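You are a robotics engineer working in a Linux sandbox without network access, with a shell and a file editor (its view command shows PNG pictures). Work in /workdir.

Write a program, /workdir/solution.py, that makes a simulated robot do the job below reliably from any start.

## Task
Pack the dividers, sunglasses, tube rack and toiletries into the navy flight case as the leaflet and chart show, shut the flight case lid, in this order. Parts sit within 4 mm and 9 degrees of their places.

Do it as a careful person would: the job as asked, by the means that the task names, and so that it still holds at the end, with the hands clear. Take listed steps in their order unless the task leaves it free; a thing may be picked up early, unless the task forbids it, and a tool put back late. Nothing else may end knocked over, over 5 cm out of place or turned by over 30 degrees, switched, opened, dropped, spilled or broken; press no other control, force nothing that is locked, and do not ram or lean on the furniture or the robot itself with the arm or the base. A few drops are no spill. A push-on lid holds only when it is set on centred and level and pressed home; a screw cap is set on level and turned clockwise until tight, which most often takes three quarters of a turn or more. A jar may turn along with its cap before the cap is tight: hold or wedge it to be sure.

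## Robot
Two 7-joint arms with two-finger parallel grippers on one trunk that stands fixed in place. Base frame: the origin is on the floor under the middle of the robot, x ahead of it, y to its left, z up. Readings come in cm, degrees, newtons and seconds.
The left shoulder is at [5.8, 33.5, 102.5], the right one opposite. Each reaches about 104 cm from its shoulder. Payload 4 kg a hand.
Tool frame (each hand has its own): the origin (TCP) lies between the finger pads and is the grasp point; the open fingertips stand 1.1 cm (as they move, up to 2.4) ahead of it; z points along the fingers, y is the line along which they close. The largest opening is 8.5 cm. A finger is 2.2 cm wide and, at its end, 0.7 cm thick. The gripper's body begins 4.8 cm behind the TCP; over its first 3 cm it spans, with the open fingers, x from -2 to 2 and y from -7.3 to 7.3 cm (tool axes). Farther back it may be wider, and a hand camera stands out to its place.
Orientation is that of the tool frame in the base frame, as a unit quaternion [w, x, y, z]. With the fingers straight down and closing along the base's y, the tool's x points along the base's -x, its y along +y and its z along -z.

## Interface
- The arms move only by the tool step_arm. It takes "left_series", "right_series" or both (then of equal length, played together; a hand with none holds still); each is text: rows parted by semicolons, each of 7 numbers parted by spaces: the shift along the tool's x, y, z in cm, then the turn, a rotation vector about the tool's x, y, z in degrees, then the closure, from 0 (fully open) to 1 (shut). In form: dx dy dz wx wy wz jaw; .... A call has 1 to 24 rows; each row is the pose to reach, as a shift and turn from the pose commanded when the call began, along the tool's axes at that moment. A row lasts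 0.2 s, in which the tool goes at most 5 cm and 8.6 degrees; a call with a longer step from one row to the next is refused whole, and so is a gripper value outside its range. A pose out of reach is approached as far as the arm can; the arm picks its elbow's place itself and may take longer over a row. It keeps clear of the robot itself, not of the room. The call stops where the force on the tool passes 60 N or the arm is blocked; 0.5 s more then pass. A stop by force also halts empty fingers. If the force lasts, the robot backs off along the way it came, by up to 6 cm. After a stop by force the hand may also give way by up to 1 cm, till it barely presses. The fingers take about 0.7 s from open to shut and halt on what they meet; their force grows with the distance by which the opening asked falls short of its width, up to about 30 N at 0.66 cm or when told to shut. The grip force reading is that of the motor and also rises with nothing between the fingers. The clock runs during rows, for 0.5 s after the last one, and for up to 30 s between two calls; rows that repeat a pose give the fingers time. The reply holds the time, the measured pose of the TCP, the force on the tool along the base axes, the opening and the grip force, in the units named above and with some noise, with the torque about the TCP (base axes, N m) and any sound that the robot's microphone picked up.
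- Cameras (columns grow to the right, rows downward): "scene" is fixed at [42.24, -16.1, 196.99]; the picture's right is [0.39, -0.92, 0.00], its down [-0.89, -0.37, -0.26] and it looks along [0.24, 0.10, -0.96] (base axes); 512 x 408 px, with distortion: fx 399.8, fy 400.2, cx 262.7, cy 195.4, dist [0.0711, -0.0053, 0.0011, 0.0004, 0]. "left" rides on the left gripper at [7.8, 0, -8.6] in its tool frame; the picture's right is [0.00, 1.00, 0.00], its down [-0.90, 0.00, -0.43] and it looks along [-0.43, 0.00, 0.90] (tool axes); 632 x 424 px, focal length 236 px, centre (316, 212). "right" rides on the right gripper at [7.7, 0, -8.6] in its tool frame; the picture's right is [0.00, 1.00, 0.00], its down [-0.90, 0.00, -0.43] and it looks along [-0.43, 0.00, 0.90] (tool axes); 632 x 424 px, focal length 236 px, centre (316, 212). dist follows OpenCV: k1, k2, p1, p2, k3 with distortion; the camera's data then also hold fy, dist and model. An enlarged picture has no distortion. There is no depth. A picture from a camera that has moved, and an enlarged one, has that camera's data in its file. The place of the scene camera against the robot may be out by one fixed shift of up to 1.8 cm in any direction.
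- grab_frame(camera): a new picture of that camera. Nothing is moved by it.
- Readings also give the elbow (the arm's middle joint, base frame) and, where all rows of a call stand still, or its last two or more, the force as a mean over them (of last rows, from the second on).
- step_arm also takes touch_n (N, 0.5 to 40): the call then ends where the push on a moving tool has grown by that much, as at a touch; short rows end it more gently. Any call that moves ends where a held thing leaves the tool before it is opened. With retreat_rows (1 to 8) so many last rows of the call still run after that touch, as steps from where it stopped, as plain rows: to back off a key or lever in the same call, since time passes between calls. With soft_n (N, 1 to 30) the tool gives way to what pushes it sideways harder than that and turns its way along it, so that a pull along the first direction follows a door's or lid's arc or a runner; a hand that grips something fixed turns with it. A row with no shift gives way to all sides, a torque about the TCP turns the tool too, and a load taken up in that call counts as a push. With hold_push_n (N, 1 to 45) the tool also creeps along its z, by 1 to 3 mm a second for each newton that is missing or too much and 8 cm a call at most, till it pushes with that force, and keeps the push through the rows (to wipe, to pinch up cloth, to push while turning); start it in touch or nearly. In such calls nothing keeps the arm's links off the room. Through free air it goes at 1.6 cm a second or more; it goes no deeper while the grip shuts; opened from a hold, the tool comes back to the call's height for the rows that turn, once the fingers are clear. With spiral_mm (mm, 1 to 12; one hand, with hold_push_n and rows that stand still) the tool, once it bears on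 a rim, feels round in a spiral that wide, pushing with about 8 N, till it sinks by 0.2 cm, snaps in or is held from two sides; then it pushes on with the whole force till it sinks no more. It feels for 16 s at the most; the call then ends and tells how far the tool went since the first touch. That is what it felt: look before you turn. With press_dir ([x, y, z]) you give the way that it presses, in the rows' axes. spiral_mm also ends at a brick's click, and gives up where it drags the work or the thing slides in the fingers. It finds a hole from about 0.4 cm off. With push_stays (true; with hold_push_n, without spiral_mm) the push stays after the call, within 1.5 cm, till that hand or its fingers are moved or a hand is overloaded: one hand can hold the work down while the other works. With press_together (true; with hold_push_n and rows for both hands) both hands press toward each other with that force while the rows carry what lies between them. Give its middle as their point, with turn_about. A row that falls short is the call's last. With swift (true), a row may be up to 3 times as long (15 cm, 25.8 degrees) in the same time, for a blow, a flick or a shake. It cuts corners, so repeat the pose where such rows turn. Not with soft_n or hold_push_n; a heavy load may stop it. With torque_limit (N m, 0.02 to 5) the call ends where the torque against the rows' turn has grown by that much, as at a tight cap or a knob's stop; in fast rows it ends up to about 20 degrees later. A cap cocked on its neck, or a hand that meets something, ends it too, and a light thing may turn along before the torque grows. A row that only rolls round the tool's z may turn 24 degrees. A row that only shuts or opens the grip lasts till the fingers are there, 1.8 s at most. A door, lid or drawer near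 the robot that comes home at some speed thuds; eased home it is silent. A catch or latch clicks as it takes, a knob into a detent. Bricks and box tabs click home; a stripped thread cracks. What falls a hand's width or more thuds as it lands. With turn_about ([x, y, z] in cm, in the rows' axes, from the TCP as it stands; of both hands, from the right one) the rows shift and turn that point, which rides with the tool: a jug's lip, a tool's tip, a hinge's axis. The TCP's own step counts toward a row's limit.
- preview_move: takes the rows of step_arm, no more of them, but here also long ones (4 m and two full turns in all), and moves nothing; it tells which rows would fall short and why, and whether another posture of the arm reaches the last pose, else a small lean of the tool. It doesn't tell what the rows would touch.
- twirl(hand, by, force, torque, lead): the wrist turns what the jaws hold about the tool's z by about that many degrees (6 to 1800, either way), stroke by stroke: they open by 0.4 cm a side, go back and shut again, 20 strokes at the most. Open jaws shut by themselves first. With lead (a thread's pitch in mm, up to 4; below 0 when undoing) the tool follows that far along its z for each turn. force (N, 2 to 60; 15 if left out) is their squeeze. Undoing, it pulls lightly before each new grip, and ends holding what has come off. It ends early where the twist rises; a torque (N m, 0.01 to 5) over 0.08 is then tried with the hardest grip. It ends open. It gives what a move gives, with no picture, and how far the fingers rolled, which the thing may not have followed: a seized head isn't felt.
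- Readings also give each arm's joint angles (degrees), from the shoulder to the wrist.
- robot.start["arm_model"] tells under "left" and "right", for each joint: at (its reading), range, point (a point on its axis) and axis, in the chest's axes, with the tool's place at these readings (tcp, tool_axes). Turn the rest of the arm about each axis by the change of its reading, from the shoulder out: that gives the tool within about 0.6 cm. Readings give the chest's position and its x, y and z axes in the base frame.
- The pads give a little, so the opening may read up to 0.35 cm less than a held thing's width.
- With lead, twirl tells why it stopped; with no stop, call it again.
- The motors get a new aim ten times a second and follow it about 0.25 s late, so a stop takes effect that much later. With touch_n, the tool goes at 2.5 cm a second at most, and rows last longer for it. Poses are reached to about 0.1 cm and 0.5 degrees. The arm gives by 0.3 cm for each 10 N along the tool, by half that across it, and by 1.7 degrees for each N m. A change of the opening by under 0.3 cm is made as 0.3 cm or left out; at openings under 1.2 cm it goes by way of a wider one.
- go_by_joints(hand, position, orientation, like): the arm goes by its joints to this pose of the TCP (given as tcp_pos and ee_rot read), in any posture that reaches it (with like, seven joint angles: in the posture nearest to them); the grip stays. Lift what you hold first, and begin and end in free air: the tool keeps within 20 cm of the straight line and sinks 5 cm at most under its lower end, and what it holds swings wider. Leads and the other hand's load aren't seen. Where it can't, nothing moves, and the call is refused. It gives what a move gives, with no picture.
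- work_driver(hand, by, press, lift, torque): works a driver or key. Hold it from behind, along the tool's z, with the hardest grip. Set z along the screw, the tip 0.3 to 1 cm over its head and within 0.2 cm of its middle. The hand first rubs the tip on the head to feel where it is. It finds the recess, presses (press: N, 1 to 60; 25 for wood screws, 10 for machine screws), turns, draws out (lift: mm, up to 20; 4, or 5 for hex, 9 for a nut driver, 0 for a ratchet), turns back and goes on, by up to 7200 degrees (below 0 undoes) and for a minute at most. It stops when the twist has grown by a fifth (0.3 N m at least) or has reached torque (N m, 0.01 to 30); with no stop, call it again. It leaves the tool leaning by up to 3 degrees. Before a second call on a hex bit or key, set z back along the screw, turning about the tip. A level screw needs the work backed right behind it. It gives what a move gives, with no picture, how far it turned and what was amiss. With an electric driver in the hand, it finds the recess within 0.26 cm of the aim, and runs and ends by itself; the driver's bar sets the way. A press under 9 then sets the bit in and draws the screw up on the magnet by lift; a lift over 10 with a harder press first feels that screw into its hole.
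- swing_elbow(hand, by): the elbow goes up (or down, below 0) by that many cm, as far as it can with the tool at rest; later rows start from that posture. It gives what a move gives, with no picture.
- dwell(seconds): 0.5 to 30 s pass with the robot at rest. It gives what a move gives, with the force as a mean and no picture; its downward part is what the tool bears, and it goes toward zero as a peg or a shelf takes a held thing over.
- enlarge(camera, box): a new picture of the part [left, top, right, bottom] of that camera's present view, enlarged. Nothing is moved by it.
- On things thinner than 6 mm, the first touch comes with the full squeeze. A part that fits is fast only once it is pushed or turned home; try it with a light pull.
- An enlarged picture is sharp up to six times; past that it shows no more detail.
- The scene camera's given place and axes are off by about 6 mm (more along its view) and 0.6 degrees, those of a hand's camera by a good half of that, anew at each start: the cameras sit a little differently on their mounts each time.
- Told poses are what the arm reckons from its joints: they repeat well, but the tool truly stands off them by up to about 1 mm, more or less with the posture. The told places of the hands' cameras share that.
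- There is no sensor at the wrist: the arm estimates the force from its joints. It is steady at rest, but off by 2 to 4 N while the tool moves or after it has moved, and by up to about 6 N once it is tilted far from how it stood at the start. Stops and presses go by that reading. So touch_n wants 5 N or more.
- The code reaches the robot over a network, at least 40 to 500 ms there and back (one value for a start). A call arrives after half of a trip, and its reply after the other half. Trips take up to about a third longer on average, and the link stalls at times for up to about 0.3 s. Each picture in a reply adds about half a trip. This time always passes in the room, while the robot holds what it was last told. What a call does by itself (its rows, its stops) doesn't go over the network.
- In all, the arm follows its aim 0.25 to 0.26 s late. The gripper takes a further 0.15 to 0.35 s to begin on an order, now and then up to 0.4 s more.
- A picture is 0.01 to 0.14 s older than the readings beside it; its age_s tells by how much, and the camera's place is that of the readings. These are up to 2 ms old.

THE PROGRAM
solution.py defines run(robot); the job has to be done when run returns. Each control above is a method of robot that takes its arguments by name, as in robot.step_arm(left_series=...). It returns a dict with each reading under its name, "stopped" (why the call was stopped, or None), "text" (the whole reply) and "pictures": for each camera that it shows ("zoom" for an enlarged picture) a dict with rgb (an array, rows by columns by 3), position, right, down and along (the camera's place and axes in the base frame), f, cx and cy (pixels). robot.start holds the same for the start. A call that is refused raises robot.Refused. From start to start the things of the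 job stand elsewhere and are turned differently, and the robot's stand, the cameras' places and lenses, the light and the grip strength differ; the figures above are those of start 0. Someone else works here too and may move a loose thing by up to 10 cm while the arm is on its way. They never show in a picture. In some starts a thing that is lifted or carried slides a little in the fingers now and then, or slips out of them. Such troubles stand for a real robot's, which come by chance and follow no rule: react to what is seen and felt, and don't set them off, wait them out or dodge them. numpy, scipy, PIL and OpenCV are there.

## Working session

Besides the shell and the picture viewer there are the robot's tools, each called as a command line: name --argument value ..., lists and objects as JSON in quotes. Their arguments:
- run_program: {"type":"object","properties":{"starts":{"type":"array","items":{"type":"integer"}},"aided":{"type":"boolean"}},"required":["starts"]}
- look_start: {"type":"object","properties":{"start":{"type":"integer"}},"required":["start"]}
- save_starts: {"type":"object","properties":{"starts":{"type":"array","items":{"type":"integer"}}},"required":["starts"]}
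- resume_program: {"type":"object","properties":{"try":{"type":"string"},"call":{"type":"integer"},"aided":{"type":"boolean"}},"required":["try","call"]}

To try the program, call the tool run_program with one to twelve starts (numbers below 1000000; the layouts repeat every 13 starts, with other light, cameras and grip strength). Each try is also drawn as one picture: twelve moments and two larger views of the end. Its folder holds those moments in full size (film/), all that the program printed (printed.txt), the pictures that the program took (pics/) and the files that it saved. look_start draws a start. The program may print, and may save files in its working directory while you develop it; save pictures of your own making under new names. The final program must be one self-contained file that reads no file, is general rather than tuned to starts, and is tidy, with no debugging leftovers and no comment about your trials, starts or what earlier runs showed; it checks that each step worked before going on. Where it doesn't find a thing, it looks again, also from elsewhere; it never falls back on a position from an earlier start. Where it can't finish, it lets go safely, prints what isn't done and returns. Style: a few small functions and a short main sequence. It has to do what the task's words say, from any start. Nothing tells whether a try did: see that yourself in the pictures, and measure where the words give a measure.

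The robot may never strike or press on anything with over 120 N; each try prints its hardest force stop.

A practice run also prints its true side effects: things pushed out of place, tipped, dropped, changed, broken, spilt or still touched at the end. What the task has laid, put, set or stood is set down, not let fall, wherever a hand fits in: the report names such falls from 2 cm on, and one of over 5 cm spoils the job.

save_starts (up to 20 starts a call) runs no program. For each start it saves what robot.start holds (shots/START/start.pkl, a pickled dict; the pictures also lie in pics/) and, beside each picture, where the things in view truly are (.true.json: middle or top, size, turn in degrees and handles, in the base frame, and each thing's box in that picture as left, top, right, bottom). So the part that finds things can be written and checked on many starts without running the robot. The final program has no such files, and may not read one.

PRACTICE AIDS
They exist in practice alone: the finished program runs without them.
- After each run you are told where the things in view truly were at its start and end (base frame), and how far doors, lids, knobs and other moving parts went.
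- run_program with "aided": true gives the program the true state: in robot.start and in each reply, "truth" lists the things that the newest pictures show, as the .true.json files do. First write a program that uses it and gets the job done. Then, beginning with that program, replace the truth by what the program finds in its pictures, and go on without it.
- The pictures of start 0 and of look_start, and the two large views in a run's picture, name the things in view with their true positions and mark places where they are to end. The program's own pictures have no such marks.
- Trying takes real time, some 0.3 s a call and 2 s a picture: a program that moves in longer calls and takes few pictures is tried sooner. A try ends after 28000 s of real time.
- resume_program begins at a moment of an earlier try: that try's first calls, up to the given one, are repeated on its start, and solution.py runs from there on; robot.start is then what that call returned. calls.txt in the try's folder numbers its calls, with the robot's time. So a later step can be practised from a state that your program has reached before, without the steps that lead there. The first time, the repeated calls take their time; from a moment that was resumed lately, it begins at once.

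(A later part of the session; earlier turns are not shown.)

```bash
cd /workdir; cat src/h_work.py
```

```text
from g_bench import *
# ---------------------------------------------------------------- handling

TAB, TAB_WIDTH = (-11.0, 0, 0.75), 4.3


def stands(views, trusted=None):
    """Springs for the places that the views were taken from; the two arms agree only within a millimetre or two."""
    return {placed: spring for view in views if view.mount is not trusted for placed, spring in springs(view.stand, [0.08] * 6).items()}


def inspect(bench, part, holder, trusted=None):
    """Views of a part, and the springs for a fit to them; with a holder, they also show its place there and correct the holder's pose."""
    points = outline(part)
    if holder:
        points = np.vstack([points, outline(part, bench.goal(part)) * [1, 1, 0] + (bench.level + INSERT) * UP])
    views = bench.look(np.vstack([points + [1.2, 1.2, 0], points - [1.2, 1.2, 0]]))
    free = stands(views, trusted)
    if holder:
        free |= springs(holder, [0.3, 0.3, 0.03, 0.01, 0.01, 0.6])
        before=holder.pose
        quality, length = fit([holder], views, free, COARSE, bench.things(holder))[holder]
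        note('   holder',quality,length,offset(before,holder.pose)[[0,1,2,5]],DEBUG('holder',[holder],views,bench.things(holder)) if quality<.25 else '') if quality<.4 or apart(before,holder.pose)[0]>.2 else 0
        if quality < 0.2:
            raise Trouble(f"the place for the {part.name} is not where it was")
    return views, free


def best_guess(bench, part, guesses, views, leeway, schedules, frame=None, also={}):
    """(quality, pose) of the best fit from any of the guesses, by any of the schedules of reaches."""
    return max((best_fits(part.shape, [(1, T) for T in guesses], views, bench.things(part), leeway, 999, 0, frame, also, reaches)[0]
                for reaches in schedules), key=lambda result: result[0])


def right_way_round(bench, part, views, free):
    """Of the poses in which a part would fill the same room, the one that the views bear out best."""
    def score(T):
        quality, T = best_guess(bench, part, [T], views, SNUG, [FINE], None, free)
        return quality + (0.1 * lettering(Placed(T, part.shape), views, bench.things(part)) if part.kind == "pot" else 0), T

    turns = Rotation.create_group("O" if part.kind == "plug" else "D2").as_matrix()
    as_thought, best = score(part.pose), max((score(turned(part.pose, part.shape.centre, axes)) for axes in turns), key=lambda result: result[0])
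    note('   way round',as_thought[0],best[0],apart(part.pose,best[1]))
    return best[1] if best[0] > as_thought[0] + (0.02 if part.pose[2, 2] > 0.95 else 0.005) else part.pose


def confirm(bench, part):
    """Looks whether a resting part is where it is thought to be, or has sunk into its place from there, and corrects its pose."""
    holder, guesses, leeway, schedules = bench.holder(part), [part.pose], [0.4, 0.4, 0.15, 1.5, 1.5, 5], [FINE, COARSE[1:]]
    inside = holder.pose is not None and part.error(bench.goal(part))[0] < 1.5
    before=part.pose
    views, free = inspect(bench, part, holder if inside else None)
    if inside:
        seat, free = min(bench.goal(part) @ part.twins, key=lambda T: apart(T, part.pose)[1]), {}
        guesses = [part.pose, seat] if part.long else [pose(seat[:3, 3], part.pose[:3, :3])]
        leeway, schedules = (leeway, schedules) if part.long else ([0.06, 0.06, 0.1, 1.5, 1.5, 3], [FINE])
    elif part.pose[2, 2] < 0.9:
        leeway = [0.3] * 3 + [3] * 3
    quality, part.pose = best_guess(bench, part, guesses, views, leeway, schedules, None, free)
    note('  confirm',quality,part.error(before),DEBUG('confirm',[part],views,bench.things(part)))
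    if quality < WELL_SEEN[part.kind] * (0.5 if inside else 0.75):
        part.pose = None
        raise Trouble(f"the {part.name} is not where it was")
    if part.tumbled and (not inside or part.kind in ("plug", "pot")):
        part.pose = right_way_round(bench, part, views, free)


def find_hold(bench, arm, views, guesses):
    """Searches the views for the load, which may have slid or swung between the pads; tells whether it is there."""
    part, tool, pads, wanted = arm.load, arm.tool, (fingertip(arm.width) - 0.9) * UP, WELL_SEEN[arm.load.kind]
    free = stands(views, arm.mount)
    quality, part.pose = best_guess(bench, part, [tool @ hold for hold in guesses], views, SNUG, [FINE, COARSE][:1 + part.long], tool, free)
    if quality < wanted:
        swings = [raised(turned(tool, pads, turn("y", angle)) @ hold, -slide)
                  for hold in guesses for angle in (0, 7, -7, 15, -15, 25, -25, 38, -38, 50, -50) for slide in (0, 0.8, 1.6)]
        other, T = best_guess(bench, part, swings, views, [0.4, 0.15, 0.4, 2, 5, 2], [COARSE[1:]], tool, free)
        note('   search',quality,other,offset(arm.hold,inv(tool)@T)) if other>quality+0.06 else 0
        if other > max(quality + 0.08, 0.8 * wanted):
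            quality, part.pose = other, T
    return quality > 0.4 * wanted


def measure(bench, arm, holder=None, guesses=()):
    """Measures how the load sits in the hand, with further guesses if that is in doubt, and where its holder is."""
    part, tool, things = arm.load, arm.tool, [arm.load] + [holder] * bool(holder)
    part.pose = tool @ arm.hold
    views, free = inspect(bench, part, holder, arm.mount)
    if not find_hold(bench, arm, views, [arm.hold, *guesses]):
        note(DEBUG('lost',things,views,bench.things(*things)))
        raise Trouble(f"the {part.name} is not to be seen in the hand")
    seen = fit(things, views, free | springs(part, SNUG, tool), FINE, bench.things(*things))
    note('  measure',np.array([seen[t][0] for t in things]),'hold',offset(arm.hold,inv(tool)@part.pose),DEBUG('measure',things,views,bench.things(*things)))
    arm.hold = inv(tool) @ part.pose


def grasp(arm, name, start, tool, width):
    """Goes in from a start and shuts the fingers; on a miss it opens them and backs off."""
    opening = arm.opening
    arm.move(start)
    if arm.feel(tool) < 0.6:
        arm.set_jaws(0)
        note('  gripped',arm.read('width'),'of',width,arm.read('gripper_force'),arm.read('wrist_force'))
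        if max(0.2, 0.6 * width - 0.3) < arm.read("width") < width + 1.0:
            return
        arm.set_jaws(opening)
    arm.move(start, 1.0)
    raise Trouble(f"the fingers missed the {name}")


def release(arm):
    """Opens the fingers a little and draws them up off the load."""
    part, closing = arm.load, arm.tool[:3, 1]
    part.pose, arm.load = arm.tool @ arm.hold, None
    arm.set_jaws(eased(part, arm.width))
    arm.move(shifted(arm.aim, 2.5 * unit(UP - closing * closing[2])), 0.5)
    arm.move(lifted(arm.side, arm.aim, 4))


def hover(bench, arm, tool, heights):
    """The pose over a tool pose, at one of these heights, in which the hand and its load have room."""
    obstacles = bench.obstacles(arm)
    return max((lifted(arm.side, tool, height) for height in heights), key=lambda T: min(clearance(arm.side, T, arm.width, obstacles, arm.cargo), 1.0))


def pick(bench, part, packing):
    """Takes a part with the hand that suits it best; gives that arm, or None if no hand gets at it."""
    for _ in range(3):
        planner, planned = bench.planner(part, packing), part.pose
        hold = planner.first_hold()
        if hold is None:
            return None
        (side, grip), (start, tool, opening) = hold, planner.take(*hold, "here")[1]
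        note(part.name,side,'at',apply(planned,part.shape.centre),'grip',grip.tool[:3,3],grip.width,grip.cost,ang(tool),'cost',planner.take(*hold,'here')[0],opening)
        arm = bench.arms[side]
        bench.park(bench.arms[OTHER[side]])
        if arm.opening > opening:
            arm.set_jaws(opening)
        bench.travel(arm, start)
        arm.set_jaws(opening)
        confirm(bench, part)
        if (part.error(planned) < [0.5, 6]).all():
            break
    change = part.pose @ inv(planned)
    step = np.r_[apply(change, tool[:3, 3]) - tool[:3, 3], 0, 0, rotvec(change[:3, :3])[2] * bool(part.twin)]
    grasp(arm, part.name, nudged(tool, step) @ inv(tool) @ start, nudged(tool, step), grip.width)
    arm.load, arm.hold, square = part, inv(grip.tool), inv(grip.square.tool)
    arm.move(hover(bench, arm, arm.aim, (3, 4.5, 6)), 0.6)
    measure(bench, arm, guesses=between(arm.hold, square, round(apart(arm.hold, square)[1] / 4)))
    return arm


def lower(arm, end, depth, wiggle, spiral):
    """Lowers the load by a depth to a tool pose, circling a little or feeling round for the way in; gives the height that is left."""
    arm.move(raised(end, depth))
    if wiggle:
        arm.play([shifted(end, turn("z", 45 * k) @ [wiggle, 0, depth - 0.1 - 0.04 * k]) for k in range(24)], touch_n=6)
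    arm.feel(end, 0.16)
    note('  down',offset(end,arm.tool)[:3],arm.read('wrist_force'))
    if spiral and offset(end, arm.tool)[2] > 0.55 and stretch(arm.side, arm.tool) < 72:
        arm.play([arm.aim] * 4, hold_push_n=8, spiral_mm=3, press_dir=(-UP @ arm.tool[:3, :3]).tolist())
        note('  spiral',offset(end,arm.tool)[:3])
    return offset(end, arm.tool)[2]


def put(bench, arm, tool, holder, wiggle):
    """Sets the load on the table or into its holder, and lets it go there; if it does not go home, lifts it again."""
    part, planned, base = arm.load, arm.hold, holder or Placed(np.eye(4))
    place, entry = inv(base.pose) @ tool @ planned, ENTRY[part.kind] if holder else 0.5
    beyond = 0.2 * ((tool @ planned)[2, 3] < (bench.goal(part)[2, 3] if holder else bench.level) + 0.15)

    def over(height):
        return raised(base.pose @ place, height) @ inv(arm.hold)

    def as_planned():
        measure(bench, arm, holder)
        return (part.error(arm.tool @ planned) < [0.6, 6]).all() and put_cost(arm.side, over(0), arm.width, bench.walls, entry)[0] < NEVER

    note('  put',ang(tool),*(('ease',offset(part.place,place)[2]) if holder else ('stage',tool[:3,3])),'gap',clearance(arm.side,tool,arm.width+.5,bench.obstacles(arm)),'reach',stretch(arm.side,tool))
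    bench.travel(arm, hover(bench, arm, tool, entry + np.array([2.5, 5, 8])))
    if not as_planned():
        return
    arm.move(over(entry + 0.4), 1.0)
    if as_planned() and lower(arm, over(-beyond), entry + 0.3 + beyond, wiggle, holder and part.kind in ("bottle", "plug", "pot")) < 0.35 + beyond:
        with suppress(Trouble):
            if holder:
                measure(bench, arm, holder)
            if (apart(over(0), arm.tool) < [0.5, 5]).all():
                return release(arm)
    note('  CAUGHT',offset(over(0),arm.tool))
    if arm.load:
        arm.move(raised(arm.aim, max(offset(arm.aim, over(entry + 0.4))[2], 0)), 0.5)
        arm.move(lifted(arm.side, arm.aim, 2.5), 0.5)
        measure(bench, arm)


def hand_over(bench, giver, grip, meeting):
    """Passes the load to the other hand; gives that arm."""
    part, taker = giver.load, bench.arms[OTHER[giver.side]]
    note('  hand over',grip.tool[:3,3],grip.width,ang(meeting@inv(giver.hold)),ang(meeting@grip.tool))
    bench.travel(giver, meeting @ inv(giver.hold))
    measure(bench, giver)
    taker.set_jaws(grip.width + 2.0)
    bench.travel(taker, backed(part.pose @ grip.tool, STAND_OFF))
    measure(bench, giver)
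    grasp(taker, part.name, backed(part.pose @ grip.tool, STAND_OFF), part.pose @ grip.tool, grip.width)
    giver.load, taker.load, taker.hold = None, part, inv(grip.tool)
    giver.set_jaws(giver.width + 1.0)
    giver.move(backed(giver.aim, STAND_OFF), 1.0)
    bench.park(giver)
    measure(bench, taker)
    return taker


def bring(bench, arm, packing):
    """Brings the load to its place or, if it is to be taken afresh or only moved aside, onto the bare table."""
    part = arm.load
    for wiggle in [0.1 * (part.kind == "rack")] * 2 + [0.12, 0.2, 0.12, 0.25]:
        planner, grip = bench.planner(part, packing), Grip(inv(arm.hold), arm.width)
        cost, where = planner.deliver(arm.side, grip)
        passing = planner.pass_on(arm.side, grip)[1] if cost > PASSING + 2 else None
        if passing:
            arm = hand_over(bench, arm, *passing)
        elif cost < NEVER:
            put(bench, arm, planner.put(arm.side, grip, where)[1], bench.holder(part) if where == "goal" else None, wiggle)
        if not arm.load:
            if part.pose is None:
                raise Trouble(f"the {part.name} slipped out of the fingers")
            return confirm(bench, part)
    raise Trouble(f"the {part.name} cannot be set down in its place")


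def lid_arc(bench, angle, tilt):
    """The tool's poses on the lid's tab, from where the lid stands to an angle."""
    case, angles = bench.case.pose, np.linspace(bench.lid_angle, angle, 6 + int(abs(angle - bench.lid_angle) / 2.5))
    return [backed(pose(apply(lid_pose(case, a), TAB), case[:3, :3] @ tool_axes(np.interp(a, [0, LID_OPEN], [50, tilt]), 0, 0)),
                   fingertip(TAB_WIDTH) - 0.5) for a in angles]


def swing_lid(bench, angle):
    """Leads the lid by its tab to an angle, and looks whether it stays there."""
    def room(side, tilt):
        arc, obstacles = lid_arc(bench, angle, tilt), np.concatenate([bench.walls, bench.things(bench.lid, bench.case)])
        return min(1.5, *(clearance(side, T, 6.0, obstacles) for T in arc[::2] + [arc[-1], backed(arc[0], STAND_OFF)])) - 0.01 * tilt

    side, tilt = max(itertools.product(SIDES, (38, 48, 58)), key=lambda choice: room(*choice))
    note('lid to',angle,side,tilt,room(side,tilt))
    arm, arc = bench.arms[side], lid_arc(bench, angle, tilt)
    bench.park(bench.arms[OTHER[side]])
    bench.travel(arm, backed(arc[0], STAND_OFF))
    arm.set_jaws(6.0)
    grasp(arm, "lid's tab", backed(arc[0], STAND_OFF), arc[0], TAB_WIDTH)
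    if arm.play(arc[1:-2]):
        arm.move(arc[-1], 0.2, touch_n=8)
    note('  lid end',offset(arc[-1],arm.tool),arm.read('wrist_force'))
    arm.set_jaws(6.0)
    arm.move(backed(arm.aim, STAND_OFF), 1.0)
    bench.lid_angle = angle
    bench.settle()
    bench.park(arm)
    if not bench.find_lid(bench.look(outline(bench.lid))) or abs(bench.lid_angle - angle) > (6 if angle else 1.5):
        raise Trouble("the lid is not where it was led")


def clear_way(bench, part):
    """Moves aside what keeps the hands from a part: the open lid, or a part that is to be packed later."""
    others = [other for other in bench.to_pack if other is not part and other.pose is not None] + [bench.lid] * bool(bench.lid_angle > 80)
    for other in sorted(others, key=lambda other: gaps(part.body, other.body, 30.0).min())[:5]:
        if bench.planner(part, False, other).first_hold():
            if other is bench.lid:
                return swing_lid(bench, LID_AJAR)
            if arm := pick(bench, other, False):
                return bring(bench, arm, False)
    raise Trouble(f"no hand gets at the {part.name}")


def pack(bench, part):
    """Handles a part till it is seen in its place."""
    if part.pose is None:
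        if bench.tours % 2 == 0:
            swing_lid(bench, LID_AJAR if bench.lid_angle > 80 else LID_OPEN)
        raise Trouble(f"the {part.name} is not to be seen")
    for _ in range(6):
        note('  is off by',part.error(bench.goal(part))) if part.error(bench.goal(part))[0]<3 else 0
        if (part.error(bench.goal(part)) < [0.34, 7.5]).all():
            bench.packed.append(part)
            return bench.settle()
        packing = bench.lid_angle > 90
        if arm := pick(bench, part, packing):
            bring(bench, arm, packing)
            if not packing:
                swing_lid(bench, LID_OPEN)
        else:
            clear_way(bench, part)
    raise Trouble(f"the {part.name} does not come to sit in its place")


def let_go(bench, arm):
    """Lowers the load as it is, onto the bare table if that can be reached, and opens the fingers."""
    part = arm.load
    corners = outline(part, arm.tool @ arm.hold)
    foot = np.r_[corners.mean(0)[:2], corners[:, 2].min()] - arm.tool[:3, 3]
    overs = [pose(stage[:3, 3] - foot + 5 * UP, arm.tool[:3, :3]) for stage in bench.stages(part)] + [arm.tool]
    with suppress(Trouble):
        bench.travel(arm, max(overs, key=lambda T: min(clearance(arm.side, T, arm.width, bench.obstacles(arm), arm.cargo), 2)))
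    if arm.load:
        arm.feel(raised(arm.aim, bench.level - 1 - foot[2] - arm.aim[2, 3]))
        release(arm)


def run(robot):
    bench = Bench(robot)
    for _ in range(12):
        try:
            bench.survey()
            if not bench.to_pack:
                if bench.lid_angle > 1.5:
                    swing_lid(bench, 0)
                return print("All is packed and the lid is shut.")
            for part in bench.to_pack:
                pack(bench, part)
        except (Trouble, robot.Refused) as trouble:
            print(f"Looking again: {trouble}.")
            for arm in bench.arms.values():
                with suppress(Trouble, robot.Refused):
                    if arm.load:
                        let_go(bench, arm)
    print("Not done: " + "".join(f"packing the {part.name}, " for part in bench.to_pack) + "shutting the lid.")
```

```bash
cd /workdir; cat src/f_plan.py src/g_bench.py
```

```text
from e_arm import *
# ---------------------------------------------------------------- planning

STAND_OFF, DETOUR, PASSING = 7.0, 4.0, 11.0
TILTS = [s * tilt for tilt in (8, 16, 25, 35, 45, 55, 65, 75, 90, 110, 135, 160) for s in (1, -1)] + [0, 180]
HAND_POINTS = np.vstack([brick(-1.4, 1.4, -4.2, 4.2, -10, -6.2), brick(-5.8, 7.8, -1.3, 1.3, -10, -9), brick(-3, 3, -3, 3, -HAND, -10)])
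MEETINGS = np.array([pose((58, y, 98), turn("z", yaw) @ turn("x", roll) @ turn("z", spin))
                     for y in (0, 12, -12) for yaw in range(0, 360, 30) for roll in range(0, 360, 30) for spin in (0, 90)])


class Grip:
    """A way to hold a part: the tool's pose in the part's frame, the width there, and how poor a hold it is.

    A grip may be askew to the part's faces; square is the one that comes of it if the part turns to suit the pads.
    """

    def __init__(self, tool, width, cost=0.0, square=None):
        self.tool, self.width, self.cost, self.square = tool, width, cost, square or self


def grip_spots(part):
    """(cost, middle of the pads' contact, turn of a hand that comes from above and closes along y, width, most lean, most twist)"""
    top, plain, sideways = part.shape.corners[:, 2].max(), np.eye(3), turn("z", 90)
    front, behind = turn("x", 90), turn("x", -90)
    if part.kind == "divider":
        return ([(cost, (x, 0, z), plain, 1.1, 36, 0) for cost, x, z in ((0, 0, 2.0), (0.8, 3, 2.4), (0.8, -3, 2.4))]
                + [(1, (x, y, 1.5), axes, 3.0, 12, 24) for x in (0, 4, -4) for y, axes in ((-0.5, front), (0.5, behind))])
    if part.kind == "sunglasses":
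        return ([(0.3 * abs(x), (x, -0.025, z), plain, 2.05, 24, 0) for x, z in ((0, 3.8), (3.2, 3.8), (-3.2, 3.2))]
                + [(1.6, (x, -0.025, 4.55), plain, 2.05, 24, 0) for x in (3.2, -3.2)]
                + [(1, (x, -0.75, 0.9), plain, 0.6, 12, 0) for x in (2.5, -2.5)]
                + [(1, (x, y, 2.5), axes, 5.0, 12, 24) for x in (3.39, -3.39) for y, axes in ((-0.5, front), (0.0, behind))]
                + [(y + 0.4 * s, (s * 4.38, y, 1.43), behind @ turn("z", s * 55.6), 0.55, 6, 0) for s in (1, -1) for y in (0.8, 1.1, 1.3)])
    if part.kind == "rack":
        return [(0, (0, 0, 3.0), plain, 0.72, 0, 0), (0.4, (0, 0, 3.5), plain, 0.72, 0, 0), (2, (0, 0, 3.2), sideways, 4.0, 0, 0)]
    if part.kind == "tube":
        return [(0, (0, 0, top - 1.6), plain, 1.2, 0, 30), (1.0, (0, 0, top - 3.6), sideways, 2.9, 0, 0), (2.5, (0, 0, 1.2), sideways, 2.4, 0, 0)]
    if part.kind == "bottle":
        radius, neck = part.shape.body[1, 4, 0], 2 * part.shape.body[0, 4, 2]
        heights = [(0, top - 1.2, 1.2)] if radius == 1.2 else [(0, neck - 1.3, 1.2), (0.5, top - 0.6, radius)]
        return [(cost, (0, 0, z), plain, 2 * radius, 0, 0) for cost, z, radius in heights + [(2.5, 1.3, 1.2)]]
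    x, y = 2 * part.shape.corners[:, :2].max(0)
    return [(cost, (0, 0, z), axes, width, 0, 0) for cost, z in ((0, top - 0.7), (0.3, top - 0.2), (0.9, top + 0.2), (2, 0.7))
            for axes, width in [(plain, y)] + [(sideways, x)] * (part.kind == "plug")]


@lru_cache(None)
def grips(part):
    """All the grips on a part: each spot with the hand tilted about its closing line, and somewhat askew."""
    out = []
    for cost, point, axes, width, lean, twist in grip_spots(part):
        skews = [(abs(a) / (8 if lean > 12 else 4) + abs(b) / 14, axes @ turn("z", b) @ turn("x", a))
                 for a in range(-lean, lean + 1, 6) for b in range(-twist, twist + 1, max(twist // 2, 1)) if a or b]
        for tilt, roll in itertools.product(TILTS, (0, 180) if part.twin == 360 else (0,)):
            hand = pose(axes=tool_axes(tilt, 0, roll)) @ pose((0.9 - fingertip(width)) * UP)
            blind = not part.long and np.hypot(*(pose(point, axes) @ hand @ CAMERA)[:2, 3]) < 4
            square = Grip(pose(point, axes) @ hand, width, cost + 0.8 * blind)
            out += [square] + [Grip(pose(point, skew) @ hand, width, square.cost + extra, square) for extra, skew in skews]
    return out


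def eases(part):
    """(cost, pose against its place) in which a part may be let go: it may lean or be turned a little, or be just short."""
    turns = {"divider": ("x", 2, -2), "sunglasses": ("x", 3, -3, 6, -6), "tube": ("z", 3, -3)}.get(part.kind, "x")
    shorts = {"sunglasses": (0.4, 0.8, 1.2), "plug": (0.3, 0.6), "pot": (0.3, 0.6)}.get(part.kind, ())
    return [(2 * bool(angle) + abs(angle) / 2 + 1.5 * short, raised(turned(np.eye(4), UP, turn(turns[0], angle)), short))
            for angle in (0, *turns[1:]) for short in (0, *shorts)]


def strain(side, tools, level=0.0, spare=0.0):
    """How awkward tool poses are for an arm over a table at some level, if it is to have some reach to spare."""
    lowest = tools[..., 2, 3] + (tools[..., 2, :3] @ HAND_POINTS.T).min(-1)
    tilt, length = np.degrees(np.arccos(np.clip(-tools[..., 2, 2], -1, 1))), stretch(side, tools) + spare
    return np.where((length < 73.0) & (tilt < 105) & (lowest > level), (tilt / 50) ** 2 + (0.4 + 2 * spare) * np.maximum(length - 71, 0), NEVER)


def pick_cost(side, grip, tool, own, obstacles, give):
    """(cost, (where to start from, tool pose, opening)) for the way in and the first lift, if the obstacles give way by so much."""
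    gap = min(clearance(side, tool, grip.width, obstacles) + give, 1.2)
    if gap < 0.1 or gaps(moved(tool, hand_body(round(min(grip.width + 3.5, JAWS), 1))), own).min() < -0.5 or posture(side, lifted(side, tool, 3)) is None:
        return NEVER, None
    for start in (backed(tool, STAND_OFF), lifted(side, tool, STAND_OFF)):
        best = 0.1, None
        if clearance(side, start, grip.width + 0.9, obstacles) > 0.6:
            for opening in sorted({round(min(grip.width + extra, JAWS), 1) for extra in (0.6, 1.0, 1.5, 2.3, 3.5)}):
                hands = np.concatenate([moved(T, hand_body(opening)) for T in [tool] + between(tool, start, 3)])
                play, around = gaps(hands, own).min(), min(gaps(hands, obstacles).min() + give, gap)
                if around < best[0] - 0.05:
                    break
                room = min(around, play + 0.3 * (play > 0.1)) + 0.05 * min(play, 1)
                best = max(best, (room, (start, tool, opening)), key=lambda option: option[0])
        if best[1]:
            return 2.5 * (1.25 - best[0]) ** 2, best[1]
    return NEVER, None


def eased(part, width):
    """The opening at which the fingers come off a part; a tube gets wider toward its crimp."""
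    return 4.2 if part.kind == "tube" and width > 2 else width + 0.6


def put_cost(side, tool, opening, obstacles, entry):
    """(cost, tool pose) for the way down from the height of entry, and out again."""
    gap = clearance(side, tool, opening, obstacles)
    if gap > -0.4:
        gap = min(gap, clearance(side, raised(tool, entry + 0.4), opening, obstacles), clearance(side, lifted(side, tool, entry + 3), opening, obstacles))
    return (4 * max(0.7 - gap, 0) ** 2 if gap > -0.4 else NEVER), tool


class Planner:
    """Works out how the hands can bring a part from where it is to a goal or, without a goal, to a free spot.

    A place is "here", "goal" or the number of a stage: an upright pose on the bare table, to take the part afresh.
    """

    def __init__(self, part, goal, obstacles, level, stages):
        self.part, self.obstacles, self.level, self.grips = part, obstacles, level, grips(part)
        self.held = [grip if part.kind == "sunglasses" else grip.square for grip in self.grips]
        self.places, self.stages = {"here": part.pose, "goal": goal, **dict(enumerate(stages))}, len(stages)
        self.least, self.take, self.put, self.carry, self.pass_on = map(lru_cache(None), (self.least, self.take, self.put, self.carry, self.pass_on))

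    def options(self, side, some, at):
        """Costs and tool poses for some grips on the part at a place: a row for each way in which it may be there."""
        costs, ways = zip(*(eases(self.part) if at == "goal" else [(0.0, np.eye(4))]))
        if self.places[at] is None:
            return np.full((1, len(some)), NEVER), [[None]]
        tools = (self.places[at] @ self.part.twins[:, None] @ np.array(ways)).reshape(-1, 1, 4, 4) @ np.array([grip.tool for grip in some])
        return np.tile(costs, len(self.part.twins))[:, None] + strain(side, tools, self.level, 0.4 * (at == "goal")), tools

    def least(self, side, at, taking):
        """For each grip, the least that it can cost at a place."""
        return self.options(side, self.grips if taking else self.held, at)[0].min(0)

    def take(self, side, grip, at):
        """(cost, (where to start from, tool pose, opening)) for taking the part."""
        costs, tools = self.options(side, [grip], at)
        own, goal = moved(self.places[at], self.part.shape.body), self.places["goal"]
        give = 0.45 if at == "here" and goal is not None and self.part.error(goal)[0] < 2 else 0
        return cheapest(zip(costs[:, 0], tools), lambda tool: pick_cost(side, grip, tool[0], own, self.obstacles[side], give))

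    def put(self, side, grip, at):
        """(cost, tool pose) for setting the part down."""
        costs, tools = self.options(side, [grip], at)
        entry = ENTRY[self.part.kind] if at == "goal" else 0.5
        return cheapest(zip(costs[:, 0], tools), lambda tool: put_cost(side, tool[0], eased(self.part, grip.width), self.obstacles[side], entry))

    def carry(self, start, end):
        """(cost, (side, grip)) for bringing the part from one place to another in a single hold."""
        def examine(item):
            side, grip, held, least = item
            if self.put(side, held, end)[0] == NEVER if end == "goal" else self.take(side, grip, start)[0] == NEVER:
                return NEVER, None
            return self.take(side, grip, start)[0] + self.put(side, held, end)[0] - least, (side, grip)

        return cheapest([(grip.cost + least, (side, grip, held, least)) for side in SIDES for grip, held, least
                         in zip(self.grips, self.held, self.least(side, start, True) + self.least(side, end, False))], examine, 16, 0.4)

    def stage(self, first_leg):
        """(cost, stage) for going by way of the table, where first_leg(stage) is the cost of getting there."""
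        best = NEVER, None
        for at in range(self.stages):
            cost = first_leg(at) + DETOUR
            if cost < best[0]:
                best = min(best, (cost + (0 if self.places["goal"] is None else self.carry(at, "goal")[0]), at), key=lambda option: option[0])
            if best[0] < DETOUR + 4 + 0.4 * at:
                break
        return best

    def deliver(self, side, grip):
        """(cost, where to set the part down) from a hold."""
        direct = self.put(side, grip, "goal")[0], "goal"
        return direct if direct[0] < DETOUR + 2 else min(direct, self.stage(lambda at: self.put(side, grip, at)[0]), key=lambda option: option[0])

    def pass_on(self, side, grip):
        """(cost, (the other hand's grip, the part's pose in the air)) for passing the part to the other hand."""
        other, giver = OTHER[side], moved(grip.tool, hand_body(round(min(grip.width + 1.0, JAWS), 1)))

        def meet(T, taken):
            if clearance(side, T @ grip.tool, grip.width, self.obstacles[side]) < 2:
                return NEVER, None
            obstacles = np.concatenate([self.obstacles[None], arm_chain(side, posture(side, T @ grip.tool))[1]])
            return (0 if min(clearance(other, backed(T @ taken.tool, back), JAWS, obstacles) for back in (0, STAND_OFF)) > 2 else NEVER), T

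        def examine(item):
            taken, least = item
            gap = min(gaps(moved(backed(taken.tool, back), hand_body(round(taken.width + 2.0, 1))), giver).min() for back in (0, 3, STAND_OFF))
            if gap < 0.4:
                return NEVER, None
            cost, meeting = cheapest(zip(strain(side, MEETINGS @ grip.tool) + strain(other, MEETINGS @ taken.tool), MEETINGS), lambda T: meet(T, taken))
            return (NEVER, None) if meeting is None else (max(2.5 - gap, 0) + 0.3 * cost + self.deliver(other, taken)[0] - least, (taken, meeting))

        takers = [Grip(twin @ one.tool, one.width, one.cost) for twin in self.part.twins[::len(self.part.twins) // 7 + 1]
                  for one in self.grips if one.square is one and one.tool[2, 2] < -0.5]
        least = np.minimum(self.options(other, takers, "goal")[0].min(0), DETOUR)
        return cheapest([(taken.cost + cost, (taken, cost)) for taken, cost in zip(takers, least)], examine, 14, 3)

    def first_hold(self):
        """The hand and the grip to begin with, or None."""
        def by_other_hand(item):
            side, grip, least = item
            cost = self.take(side, grip, "here")[0] - least
            return (cost if cost == NEVER or self.pass_on(side, grip.square)[1] else NEVER), (side, grip)

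        cost, hold = self.carry("here", "goal")
        if cost > DETOUR + 4:
            staged, at = self.stage(lambda at: self.carry("here", at)[0])
            cost, hold = (staged, self.carry("here", at)[1]) if staged < cost else (cost, hold)
        takes = [(PASSING + grip.cost + least, (side, grip, least)) for side in SIDES for grip, least in zip(self.grips, self.least(side, "here", True))]
        return cheapest(takes, by_other_hand, cost, 0.8)[1] or hold
from f_plan import *
# ---------------------------------------------------------------- the work place

STATIONS = [(50, 8, 102, 30, 0, 0), (60, 18, 102, 10, 0, 80), (72, 30, 106, 28, -10, -20), (66, 46, 100, 35, -70, -80), (50, 38, 102, 30, 0, 0)]
TILES = [(0, 0, 316, 212), (316, 0, 632, 212), (0, 190, 316, 402), (316, 190, 632, 402)]


def station(side, x, y, z, tilt, heading, roll):
    """A tool pose given for the left arm, mirrored for the right one."""
    s = SIDES[side]
    return pose((x, s * y, z), tool_axes(tilt, s * heading, s * roll))


class Bench:
    """The robot's arms and all that is known of the table."""

    def __init__(self, robot):
        readings = dict(robot.start)
        self.arms = {side: Arm(robot, side, readings) for side in SIDES}
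        self.case, self.lid, self.lid_angle = Placed(None, case_shape()), Placed(None, lid_shape()), LID_OPEN
        self.parts, self.packed, self.tours = packing_list(), [], 0
        self.walls = np.concatenate([block(40, 150, -99, 99, 0, 90), block(79, 150, -99, 99, 0, 100)])
        self.level, self.boards, self.floor, self.bare = None, NOTHING, None, None

    @property
    def to_pack(self):
        return [part for part in self.parts if part not in self.packed]

    def holder(self, part):
        return self.case if part.holder == "case" else next(other for other in self.parts if other.kind == "rack")

    def goal(self, part):
        return self.holder(part).pose @ part.place

    def settle(self):
        """Lets the lid and the packed parts follow the case."""
        self.lid.pose = lid_pose(self.case.pose, self.lid_angle)
        for part in (part for part in self.parts if part in self.packed):
            part.pose = self.goal(part)

    def things(self, *without):
        return np.concatenate([self.boards, bodies([thing for thing in [self.case, self.lid] + self.parts if thing not in without])])

    def obstacles(self, arm, *without):
        return np.concatenate([self.walls, self.things(arm.load, *without), self.arms[OTHER[arm.side]].body])

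    def rest(self, side):
        """Where an idle hand waits, with its camera on the case."""
        y = 0 if self.case.pose is None else np.clip(self.case.pose[1, 3], -10, 10)
        return shifted(station(side, 46, 32, 102, 55, -50, -50), [0, y, 0])

    def travel(self, arm, target):
        arm.travel(target, self.obstacles(arm), [station(arm.side, 55, y, 104, 25, 0, 0) for y in (30, 5)])

    def park(self, arm):
        if apart(arm.tool, self.rest(arm.side))[0] > 2:
            self.travel(arm, self.rest(arm.side))
        if arm.opening:
            arm.set_jaws(0)

    def look(self, points):
        """A close view of these points from each camera that has them before it."""
        views = []
        for side, arm in self.arms.items():
            local = apply(inv(arm.tool @ arm.mount.pose), points.mean(0))
            if (abs(local[:2]) * FOCAL < local[2] * FIELD / 2).all():
                views += arm.pictures([arm.frame(points)], self.arms[OTHER[side]].body)
        return views

    def tour(self):
        """Views of the whole table, taken by each empty hand in turn, and from other places each time."""
        views, aside = [], turn("z", 140 * self.tours + 120) @ [5.0 * bool(self.tours), 0, 0]
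        self.tours += 1
        for arm in sorted(self.arms.values(), key=lambda arm: arm.tool[0, 3], reverse=True):
            self.park(arm)
        for side, arm in self.arms.items():
            own = []
            for T in (station(side, *place) for place in STATIONS):
                with suppress(Trouble):
                    self.travel(arm, T if clearance(side, shifted(T, aside), 0, self.obstacles(arm)) < 2 else shifted(T, aside))
                own += arm.pictures(TILES, self.arms[OTHER[side]].body)
            arm.mount.wood = wood_shade(own)
            self.park(arm)
            views += own + arm.pictures(TILES[:2] + [(200, 70, 432, 226)], self.arms[OTHER[side]].body)
        return views

    def refine(self, parts, views):
        """Fits the case, these parts and the cameras' places to all the views together; tells how well the case fits."""
        free = springs(self.case, FLAT)
        for arm in self.arms.values():
            free |= springs(arm.mount, [0.03 if self.packed else 0.37] * 6)
        for view in views:
            free |= springs(view.stand, [0.04] * 3 + [0.05] * 3)
        for part in parts:
            free |= springs(part, LOOSE)
        seen = fit([self.case] + parts, views, free, (0.5, 0.4, 0.3, 0.2, 0.1, 0.1), self.things(self.case, *parts))
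        self.level = self.case.pose[2, 3]
        self.settle()
        note('refine',seen[self.case][0],self.case.pose[:3,3])
        return seen[self.case][0]

    def find_case(self, views):
        """Finds the case with its open lid, and by it how the cameras sit on the hands."""
        votes = Votes(views, (40, -50, 66), (105, 50, 106), 1.2, NOTHING)
        matches = votes.matches(open_case_shape(), [pose((0, 0, z), turn("z", yaw)) for z in np.arange(68, 80, 1.2) for yaw in range(-60, 61, 6)])
        results = []
        for _, T in matches[:3]:
            self.case.pose = T
            seen = fit([self.case], views[::2] + views[1::4], springs(self.case, FLAT), (1.5, 1.2, 1.0, 0.7, 0.5, 0.3), NOTHING)
            results.append((seen[self.case][0], self.case.pose))
        self.case.pose = max(results, key=lambda result: result[0])[1]
        self.settle()
        if self.refine([], views) < 0.4:
            raise Trouble("the open case is not to be seen")

    def find_lid(self, views):
        """Measures how far the lid is open; tells whether it was seen."""
        for angles in ([self.lid_angle], range(0, 106, 4)):
            guesses = [(1, lid_pose(self.case.pose, angle)) for angle in angles]
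            quality, T = best_fits(self.lid.shape, guesses, views, self.case.body, [0.05, 0.05, 0.05, 0.01, 3, 0.01], 99, 0, self.case.pose @ HINGE)[0]
            note('lid',quality,rotvec((inv(self.case.pose) @ T)[:3, :3])[1],DEBUG('lid',[Placed(T,self.lid.shape)],views[:2],self.case.body))
            if quality > 0.35:
                self.lid_angle = rotvec((inv(self.case.pose) @ T)[:3, :3])[1]
                self.settle()
                return True
        return False

    def review(self, views):
        """Forgets the parts that are not where they were, and notes whether the one in hand last is in its place."""
        for part in self.to_pack[:1]:
            if part.pose is None and self.tours > 1:
                part.pose = self.goal(part)
        for part in (part for part in self.parts if part.pose is not None):
            quality, length = fit([part], views, springs(part, LOOSE), COARSE[2:], self.things(part))[part]
            note('  review',part.name,quality,length,part.error(self.goal(part)) if part in self.packed else '') if part in self.packed or quality<WELL_SEEN[part.kind] else 0
            if part not in self.packed:
                part.pose = part.pose if quality > WELL_SEEN[part.kind] else None
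            elif quality < 0.12 and length > 60:
                self.packed.remove(part)
                part.pose = None
            elif quality > WELL_SEEN[part.kind] and (part.error(self.goal(part)) > [0.5, 10]).any():
                self.packed.remove(part)
        self.settle()

    def find_parts(self, views, upset, doubt):
        """Searches the views for the parts whose poses are not known, and takes the clearest finds first."""
        lost = [part for part in self.parts if part.pose is None]
        votes = Votes(views, (44, -62, self.level + 0.2), (104, 58, self.level + 9.5), 0.4, self.things())
        found = []
        for shape, part in {part.shape: part for part in lost}.items():
            matches = votes.matches(shape, part.stances(self.level, upset))
            fits = best_fits(shape, matches, views, self.things(), LOOSE, (16 if part.long else 8) + 12 * upset)
            upright = [(quality, stood(T, shape, self.level)) for quality, T in fits if abs(T[2, 2]) > 0.95]
            fits += best_fits(shape, upright, views, self.things(), LOOSE, 5, reaches=COARSE[2:])
            found += [(quality - WELL_SEEN[part.kind] - doubt, shape, T) for quality, T in fits]
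        for margin, shape, T in sorted(found, key=lambda result: -result[0] - 0.04 * (result[2][2, 2] > 0.9)):
            part = next((part for part in lost if part.shape is shape and part.pose is None), None)
            if part and margin > 0 and gaps(moved(T, shape.body), self.things()).min() > -0.8:
                part.pose, part.tumbled = T, upset > 0
                note('  found',part.name,upset,margin+WELL_SEEN[part.kind]+doubt,apply(T,shape.centre),T[2,:3]) if self.tours>1 or upset or T[2,2]<.95 else 0

    def floor_votes(self, views):
        return Votes(views, (44, -66, self.level + 0.2), (112, 66, self.level + 0.5), 0.4, self.things())

    def map_table(self, views):
        """Notes what else the hands have to keep clear of, and where the table is bare but for the parts."""
        votes = self.floor_votes(views)
        self.walls = np.concatenate([block(40, 150, -99, 99, 0, self.level), block(0, 150, -99, -61, 0, self.level + 15), find_tray(votes)])
        standing = [part for part in self.to_pack if part.pose is not None and outline(part)[:, 2].min() < self.level + 0.3]
        self.floor, self.bare = votes, cv2.medianBlur(votes.floor("wood", "shade"), 5) | cv2.dilate(votes.covered(standing), np.ones((7, 7)))

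    def survey(self):
        """Looks the table over and brings all poses up to date."""
        views = self.tour()
        DEBUG('survey',[],views,NOTHING)
        if self.case.pose is None or self.refine([], views) < 0.35:
            self.find_case(views)
        if not len(self.boards):
            self.boards = find_boards(self.floor_votes(views))
        self.find_lid(views[::3])
        self.review(views)
        if self.tours == 1:
            self.find_parts(views, 0, 0)
            self.refine([part for part in self.parts if part.pose is not None], views)
        for upset, doubt in ((1, 0.08), (2, 0)):
            if any(part.pose is None for part in self.parts):
                self.find_parts(views, upset, doubt)
        self.map_table(views)
        note('missing',[p.name for p in self.parts if p.pose is None])

    def stages(self, part):
        """Upright poses for a part at five places on the bare table, the handiest first."""
        free = self.bare & ~self.floor.covered([other for other in self.parts if other is not part and other.pose is not None])
        room = cv2.distanceTransform(np.pad(free, 1), cv2.DIST_L2, 5)[1:-1, 1:-1] * self.floor.step
        cells = np.argwhere(room > 2.5)[::7]
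        spots, others, found = self.floor.places(cells), self.things(part), []
        worth = np.minimum(room[tuple(cells.T)], 4 + part.shape.radius) - 0.12 * np.hypot(2 * (spots[:, 0] - 64), spots[:, 1] - self.case.pose[1, 3])
        for spot in spots[np.argsort(-worth)]:
            if len(found) < 5 and all(np.linalg.norm(spot - poses[0][:2, 3]) > 8 for poses in found):
                poses = [pose([*spot, self.level], turn("z", yaw)) for yaw in range(0, part.twin or 1, 45)]
                poses = [T for T in poses if room[tuple(self.floor.cells(outline(part, T)).T)].min() > 0.8
                         and gaps(moved(T, part.shape.body), others).min() > 1]
                found += [poses] * bool(poses)
        return [T for poses in found for T in poses]

    def planner(self, part, packing, *without):
        """A planner for a part, which may brush past the sunglasses and dividers that stand loose beside it."""
        soft = [other for other in self.to_pack if other.kind in ("divider", "sunglasses") and other not in (part, *without)]
        slim = bodies(soft)
        slim[:, 4, 1] = np.maximum(slim[:, 4, 1] - 0.25, 0.05)
        fixed = np.concatenate([self.walls, self.things(part, *soft, *without), slim])
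        obstacles = {side: np.concatenate([fixed, moved(self.rest(OTHER[side]), hand_body(0.0))]) for side in SIDES}
        return Planner(part, self.goal(part) if packing else None, obstacles | {None: fixed}, self.level, self.stages(part))
```

```bash
cd /workdir; cat src/d_parts.py src/e_arm.py; cat dev/drv_full.py
```

```text
from c_vision import *
# ---------------------------------------------------------------- the things to pack

# For each kind of part: how deep it goes into its holder, and how well its edges must be met to count as seen.
ENTRY = {"divider": 3.4, "sunglasses": 3.4, "rack": 3.4, "tube": 1.5, "bottle": 1.5, "plug": 0.9, "pot": 0.9}
WELL_SEEN = {"divider": 0.4, "sunglasses": 0.48, "rack": 0.6, "tube": 0.35, "bottle": 0.4, "plug": 0.38, "pot": 0.33}
COARSE, FINE = (0.7, 0.5, 0.3, 0.3, 0.2, 0.1), (0.25, 0.2, 0.15, 0.1, 0.1, 0.06)
SNUG, LOOSE, FLAT = [0.1, 0.06, 0.1, 1.2, 1.5, 1.2], [1, 1, 0.3, 3, 3, 10], [2, 2, 2, 0.01, 0.01, 8]


class Part(Placed):
    """A thing to pack. Its place is given in its holder, the case or the rack; turns about its z by twin look alike."""

    def __init__(self, name, kind, shape, place, yaw=0.0, twin=360, holder="case"):
        super().__init__(None, shape)
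        self.name, self.kind, self.twin, self.holder = name, kind, twin, holder
        self.place = pose(place, turn("z", yaw))
        self.twins = np.array([pose(axes=turn("z", yaw)) for yaw in range(0, 360, twin or 12)])
        self.long, self.tumbled = kind in ("divider", "sunglasses", "rack"), False

    def error(self, T):
        """By what distance and angle the part is off a pose, but for turns that look alike."""
        angle = min(apart(self.pose, twin)[1] for twin in T @ self.twins)
        if not self.twin:
            angle = np.degrees(np.arccos(np.clip(self.pose[:3, 2] @ T[:3, 2], -1, 1)))
        return np.array([np.linalg.norm(apply(self.pose, self.shape.centre) - apply(T, self.shape.centre)), angle])

    def stances(self, level, upset):
        """How it may rest over the origin: as laid out (upset 0), fallen over (1), or aslant and on top of things (2)."""
        rolls = range(0, 360, 30) if upset == 2 else [0, 60, 90, 120, 180, 240, 270, 300] if self.kind == "sunglasses" else [0, 90, 180, 270] if upset else [0]
        pitches = [0, 20, -20] if upset == 2 else [0, 90, -90] if upset and self.kind == "plug" else [0]
        rises = np.arange(0.1, 5.5, 0.7) if upset == 2 else (0.1, 0.65)
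        out = []
        for roll, pitch in itertools.product(rolls, pitches):
            rest = pose(axes=turn("y", pitch) @ turn("x", roll)) @ pose(-self.shape.centre)
            low = apply(rest, self.shape.corners)[:, 2].min()
            yaws = np.arange(0, 360 if roll or pitch else self.twin or 1, min(40 / self.shape.radius, 15))
            out += [pose((level + rise - low) * UP, turn("z", yaw)) @ rest for yaw in yaws for rise in rises]
        return out


def packing_list():
    """The parts in the leaflet's order, with their places as the chart shows them."""
    divider = divider_shape()
    parts = [Part("divider", "divider", divider, (x, 5.2, FLOOR), -90, 180) for x in SLOTS]
    parts += [Part(f"{colour} sunglasses", "sunglasses", sunglasses_shape(colour, roundness), (x, 5.2, FLOOR), -90)
              for colour, roundness, x in (("white", 0.8, 7.95), ("green", 0.98, 4.35), ("yellow", 0.665, 0.75))]
    parts.append(Part("tube rack", "rack", rack_shape(), (0, -8.1, FLOOR), 0, 180))
    tubes = {"sun cream": ("orange", "white", 8.7), "night cream": ("purple", "plum", 8.1),
             "foot cream": ("leaf", "moss", 8.7), "face wash": ("pink", "white", 8.1)}
    bottles = {"hand gel": ("blue", "white", 2.14, 5.8, 0.9, 7.4), "perfume": ("black", "gold", 1.61, 4.5, 1.2, 7.2),
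               "lip balm": ("red", "red", 1.44, 3.5, 1.2, 6.4), "eye drops": ("white", "teal", 1.5, 4.12, 0.78, 6.0)}
    parts += [Part(name, "tube", tube_shape(*look), (*hole, 0), 90, 180, "rack") for (name, look), hole in zip(tubes.items(), HOLES)]
    parts += [Part(name, "bottle", bottle_shape(*look), (*hole, 0), 0, 0, "rack") for (name, look), hole in zip(bottles.items(), HOLES[4:])]
    return parts + [Part("plug", "plug", plug_shape(), (-6.1, 0, FLOOR)),
                    Part("earplug pot", "pot", pot_shape("yellow", "yellow", 1.6, 3.0), (-6.1, 5.2, FLOOR), 0, 0),
                    Part("mint tin", "pot", pot_shape("steel", "mint", 2.0, 2.6), (-6.1, 10.4, FLOOR), 0, 0)]


def bodies(things):
    return np.concatenate([NOTHING] + [thing.body for thing in things if thing.pose is not None])


def stood(T, shape, level):
    """The pose that a shape has if it stands upright on the table where it is."""
    return pose([*apply(T, shape.centre)[:2], level], turn("z", np.degrees(np.arctan2(T[1, 0], T[0, 0]))))


def lettering(pot, views, others):
    """1 if the views show lettering on the pot's top, -1 if they show it plain, 0 if they do not show it."""
    points = apply(pot.pose, lathe(*((radius, 2 * pot.shape.centre[2]) for radius in (0.25, 0.45, 0.65, 0.85))))
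    signs = [0]
    for view in views:
        eye, pixels = view.camera[:3, 3], view.project(points)[0]
        clear = first_hit(eye, points - eye, np.concatenate([view.hands, others]), 0.2) > 1
        if unit(eye - points[0]) @ pot.pose[:3, 2] > 0.3 and view.holds(pixels).all() and clear.all():
            low, high = np.percentile(view.rgb[tuple(pixels.astype(int).T[::-1])][:, 0], (5, 95))
            signs.append(1 if low < 0.75 * high else -1)
    return max(signs) or min(signs)


def best_fits(shape, matches, views, others, leeway, count, spread=1.0, frame=None, also={}, reaches=COARSE):
    """Fits the shape to the edges from each of the best distinct matches; gives (quality, pose), best first."""
    def fitted(T, rounds):
        thing, before = Placed(T, shape), [placed.pose for placed in also]
        quality = fit([thing], views, springs(thing, leeway, frame) | also, rounds, others)[thing][0]
        for placed, where in zip(also, before):
            placed.pose = where
        return quality, thing.pose

    def alike(T, other):
        return np.linalg.norm(apply(T, shape.centre) - apply(other, shape.centre)) < 1.5 * spread and apart(T, other)[1] < 25 * spread

    def distinct(ranked, most):
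        kept = []
        for score, T in ranked:
            if len(kept) < most and score >= 0.35 * ranked[0][0] and not any(alike(T, other) for other in kept):
                kept.append(T)
        return kept

    rough = sorted((fitted(T, reaches[:3]) for T in distinct(matches, count)), key=lambda result: -result[0])
    return sorted((fitted(T, reaches) for T in distinct(rough, 5)), key=lambda result: -result[0])
from d_parts import *
# ---------------------------------------------------------------- the arms


class Arm:
    """One arm with its camera. Its load is the part that it holds, and hold is that part's pose in the tool frame."""

    def __init__(self, robot, side, readings):
        self.robot, self.side, self.readings = robot, side, readings
        self.mount, self.aim = Placed(CAMERA), self.tool
        self.opening, self.load, self.hold = JAWS, None, None

    def read(self, name):
        return np.array(self.readings[f"{self.side}_{name}"], float)

    @property
    def tool(self):
        return pose(self.read("tcp_pos"), Rotation.from_quat(np.roll(self.read("ee_rot"), -1)).as_matrix())

    @property
    def width(self):
        return round(float(np.clip(self.read("width"), 0, JAWS)), 1)

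    @property
    def cargo(self):
        """The load's body in the tool frame."""
        return moved(self.hold, self.load.shape.body) if self.load else NOTHING

    @property
    def body(self):
        return np.concatenate([moved(self.tool, hand_body(self.width)), arm_chain(self.side, self.read("joint angles"))[1]])

    def drive(self, target, control, **arguments):
        """One call that is to end at a pose; tells whether it ran to its end, and minds the load."""
        self.readings.update(getattr(self.robot, control)(**arguments))
        stop = self.readings["stopped"] or ""
        note('   stop',stop[:110]) if stop else 0
        self.aim = self.tool if stop or (apart(self.tool, target) > [0.6, 3]).any() else between(target, self.tool, 4)[0]
        if self.load and ("left the tool" in stop or self.width < 0.15):
            part, self.load = self.load, None
            part.pose = None
            raise Trouble(f"the {part.name} slipped out of the fingers")
        return not stop

    def play(self, poses, **options):
        """Goes through these poses; tells whether nothing stopped it."""
        for first in range(0, len(poses), 24):
            some = poses[first:first + 24]
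            steps = [offset(np.eye(4), inv(self.aim) @ T) for T in some]
            rows = ";".join(" ".join(f"{value:.3f}" for value in (*step, 1 - self.opening / JAWS)) for step in steps)
            if not self.drive(some[-1], "step_arm", **{f"{self.side}_series": rows}, **options):
                return False
        return True

    def move(self, target, stride=1.5, **options):
        """Goes straight to a pose; tells whether nothing stopped it."""
        count = int(max(apart(self.aim, target) / [stride, min(3 * stride, 6)])) + 1
        return self.play(between(self.aim, target, count), **options)

    def feel(self, target, stride=0.4):
        """Goes gently to a pose or till it touches, making sure of a touch; gives the way that is left."""
        if not self.move(target, stride, touch_n=6) and apart(self.tool, target)[0] > 0.6:
            self.move(nudged(self.aim, np.r_[0.4 * unit(self.aim[:3, 3] - target[:3, 3]), 0, 0, 0]))
            self.move(target, min(stride, 0.2), touch_n=8)
        return apart(self.tool, target)[0]

    def set_jaws(self, opening):
        self.opening = float(np.clip(opening, 0, JAWS))
        self.play([self.aim])

    def swing(self, start, end):
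        """The tool's poses and the forearm's bodies while the joints go from one posture to another."""
        count = 2 + int(abs(np.subtract(end, start)) @ [1.2, 1.2, 1, 1, 0.7, 0.7, 0.5] / 3)
        return [arm_chain(self.side, joints) for joints in np.linspace(start, end, count)]

    def route(self, target, obstacles, waypoints):
        """The postures that lead to a tool pose by a short way that is well clear of the obstacles."""
        start, end, body = self.read("joint angles"), posture(self.side, target), np.concatenate([hand_body(self.width), self.cargo])
        if end is None:
            raise Trouble(f"the {self.side} arm cannot reach there")

        def gap(tool, forearm):
            return gaps(np.concatenate([moved(tool, body), forearm]), obstacles).min()

        @lru_cache(None)
        def risk(a, b):
            total = 0.0
            for tool, forearm in self.swing(a, b):
                wanted = min(1.5, *(room - 0.3 * abs(room) - 0.05 + apart(tool, T) @ [0.08, 0.015] for T, room in ends))
                have = gap(tool, forearm)
                if have < min(wanted, 0.2):
                    return NEVER
                total += 300 * max(wanted - have, 0) ** 2
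            return total

        ends = [(chain[0], gap(*chain)) for chain in (arm_chain(self.side, start), arm_chain(self.side, end))]
        firsts, lasts = ([lifted(self.side, T, 5), lifted(self.side, T, 12), backed(T, 10), shifted(T, (-12, 0, 4)), shifted(T, (-5, 0, 9))]
                         for T in (self.tool, target))
        choices = [[None] + [posture(self.side, T) for T in poses] for poses in (firsts, waypoints, lasts)]
        routes = {tuple(tuple(q) for q in (start, *vias, end) if q is not None) for vias in itertools.product(*choices)}
        cost, route = cheapest([((abs(np.diff(route, axis=0)).max(1) + 25).sum(), route) for route in routes],
                               lambda route: (sum(map(risk, route, route[1:])), route))
        note('   route',cost,len(route or ()),[round(float(e[1]),2) for e in ends]) if cost>600 else 0
        if route is None:
            raise Trouble(f"the {self.side} arm finds no clear way")
        return np.array(route)

    def travel(self, target, obstacles, waypoints):
        """Goes by the joints to a tool pose in free air, and comes to rest there."""
        route = self.route(target, obstacles, waypoints)
        legs = [q for a, b in zip(route, route[1:]) for q in np.linspace(a, b, 2 + int(abs(b - a).max() / 60))[1:]]
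        for joints in legs:
            T = target if joints is legs[-1] else arm_chain(self.side, joints)[0]
            orientation = np.roll(Rotation.from_matrix(T[:3, :3]).as_quat(), 1).tolist()
            try:
                ran = self.drive(T, "go_by_joints", hand=self.side, position=T[:3, 3].tolist(), orientation=orientation, like=joints.tolist())
            except self.robot.Refused:
                note('   refused',self.read("joint angles"),joints)
                ran = self.play([tool for tool, _ in self.swing(self.read("joint angles"), joints)])
            if not ran:
                raise Trouble(f"the {self.side} arm was stopped on its way")
        self.drive(target, "dwell", seconds=1.0)

    def pictures(self, boxes, others):
        """Views of these parts of the camera's field, all from one stand."""
        stand, hands = Placed(self.tool), np.concatenate([self.body[:12], others])
        shots = [self.robot.enlarge(camera=self.side, box=[float(edge) for edge in box])["pictures"]["zoom"] for box in boxes]
        return [View(shot, stand, self.mount, hands) for shot in shots]

    def frame(self, points):
        """The part of the camera's field that holds these points."""
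        local = apply(inv(self.tool @ self.mount.pose), points)
        pixels = np.clip(local[:, :2] / np.maximum(local[:, 2:], 1) * FOCAL + FIELD / 2, 0, FIELD)
        half = FIELD / 2 * np.clip(((np.ptp(pixels, axis=0) + 16) / FIELD).max(), 1 / 6, 1)
        middle = np.clip((pixels.min(0) + pixels.max(0)) / 2, half, FIELD - half)
        return np.r_[middle - half, middle + half]
import sys; sys.path.insert(0,'/workdir/dev')
import rt
def run(robot): rt.logged(rt.h_work.run,robot)
```

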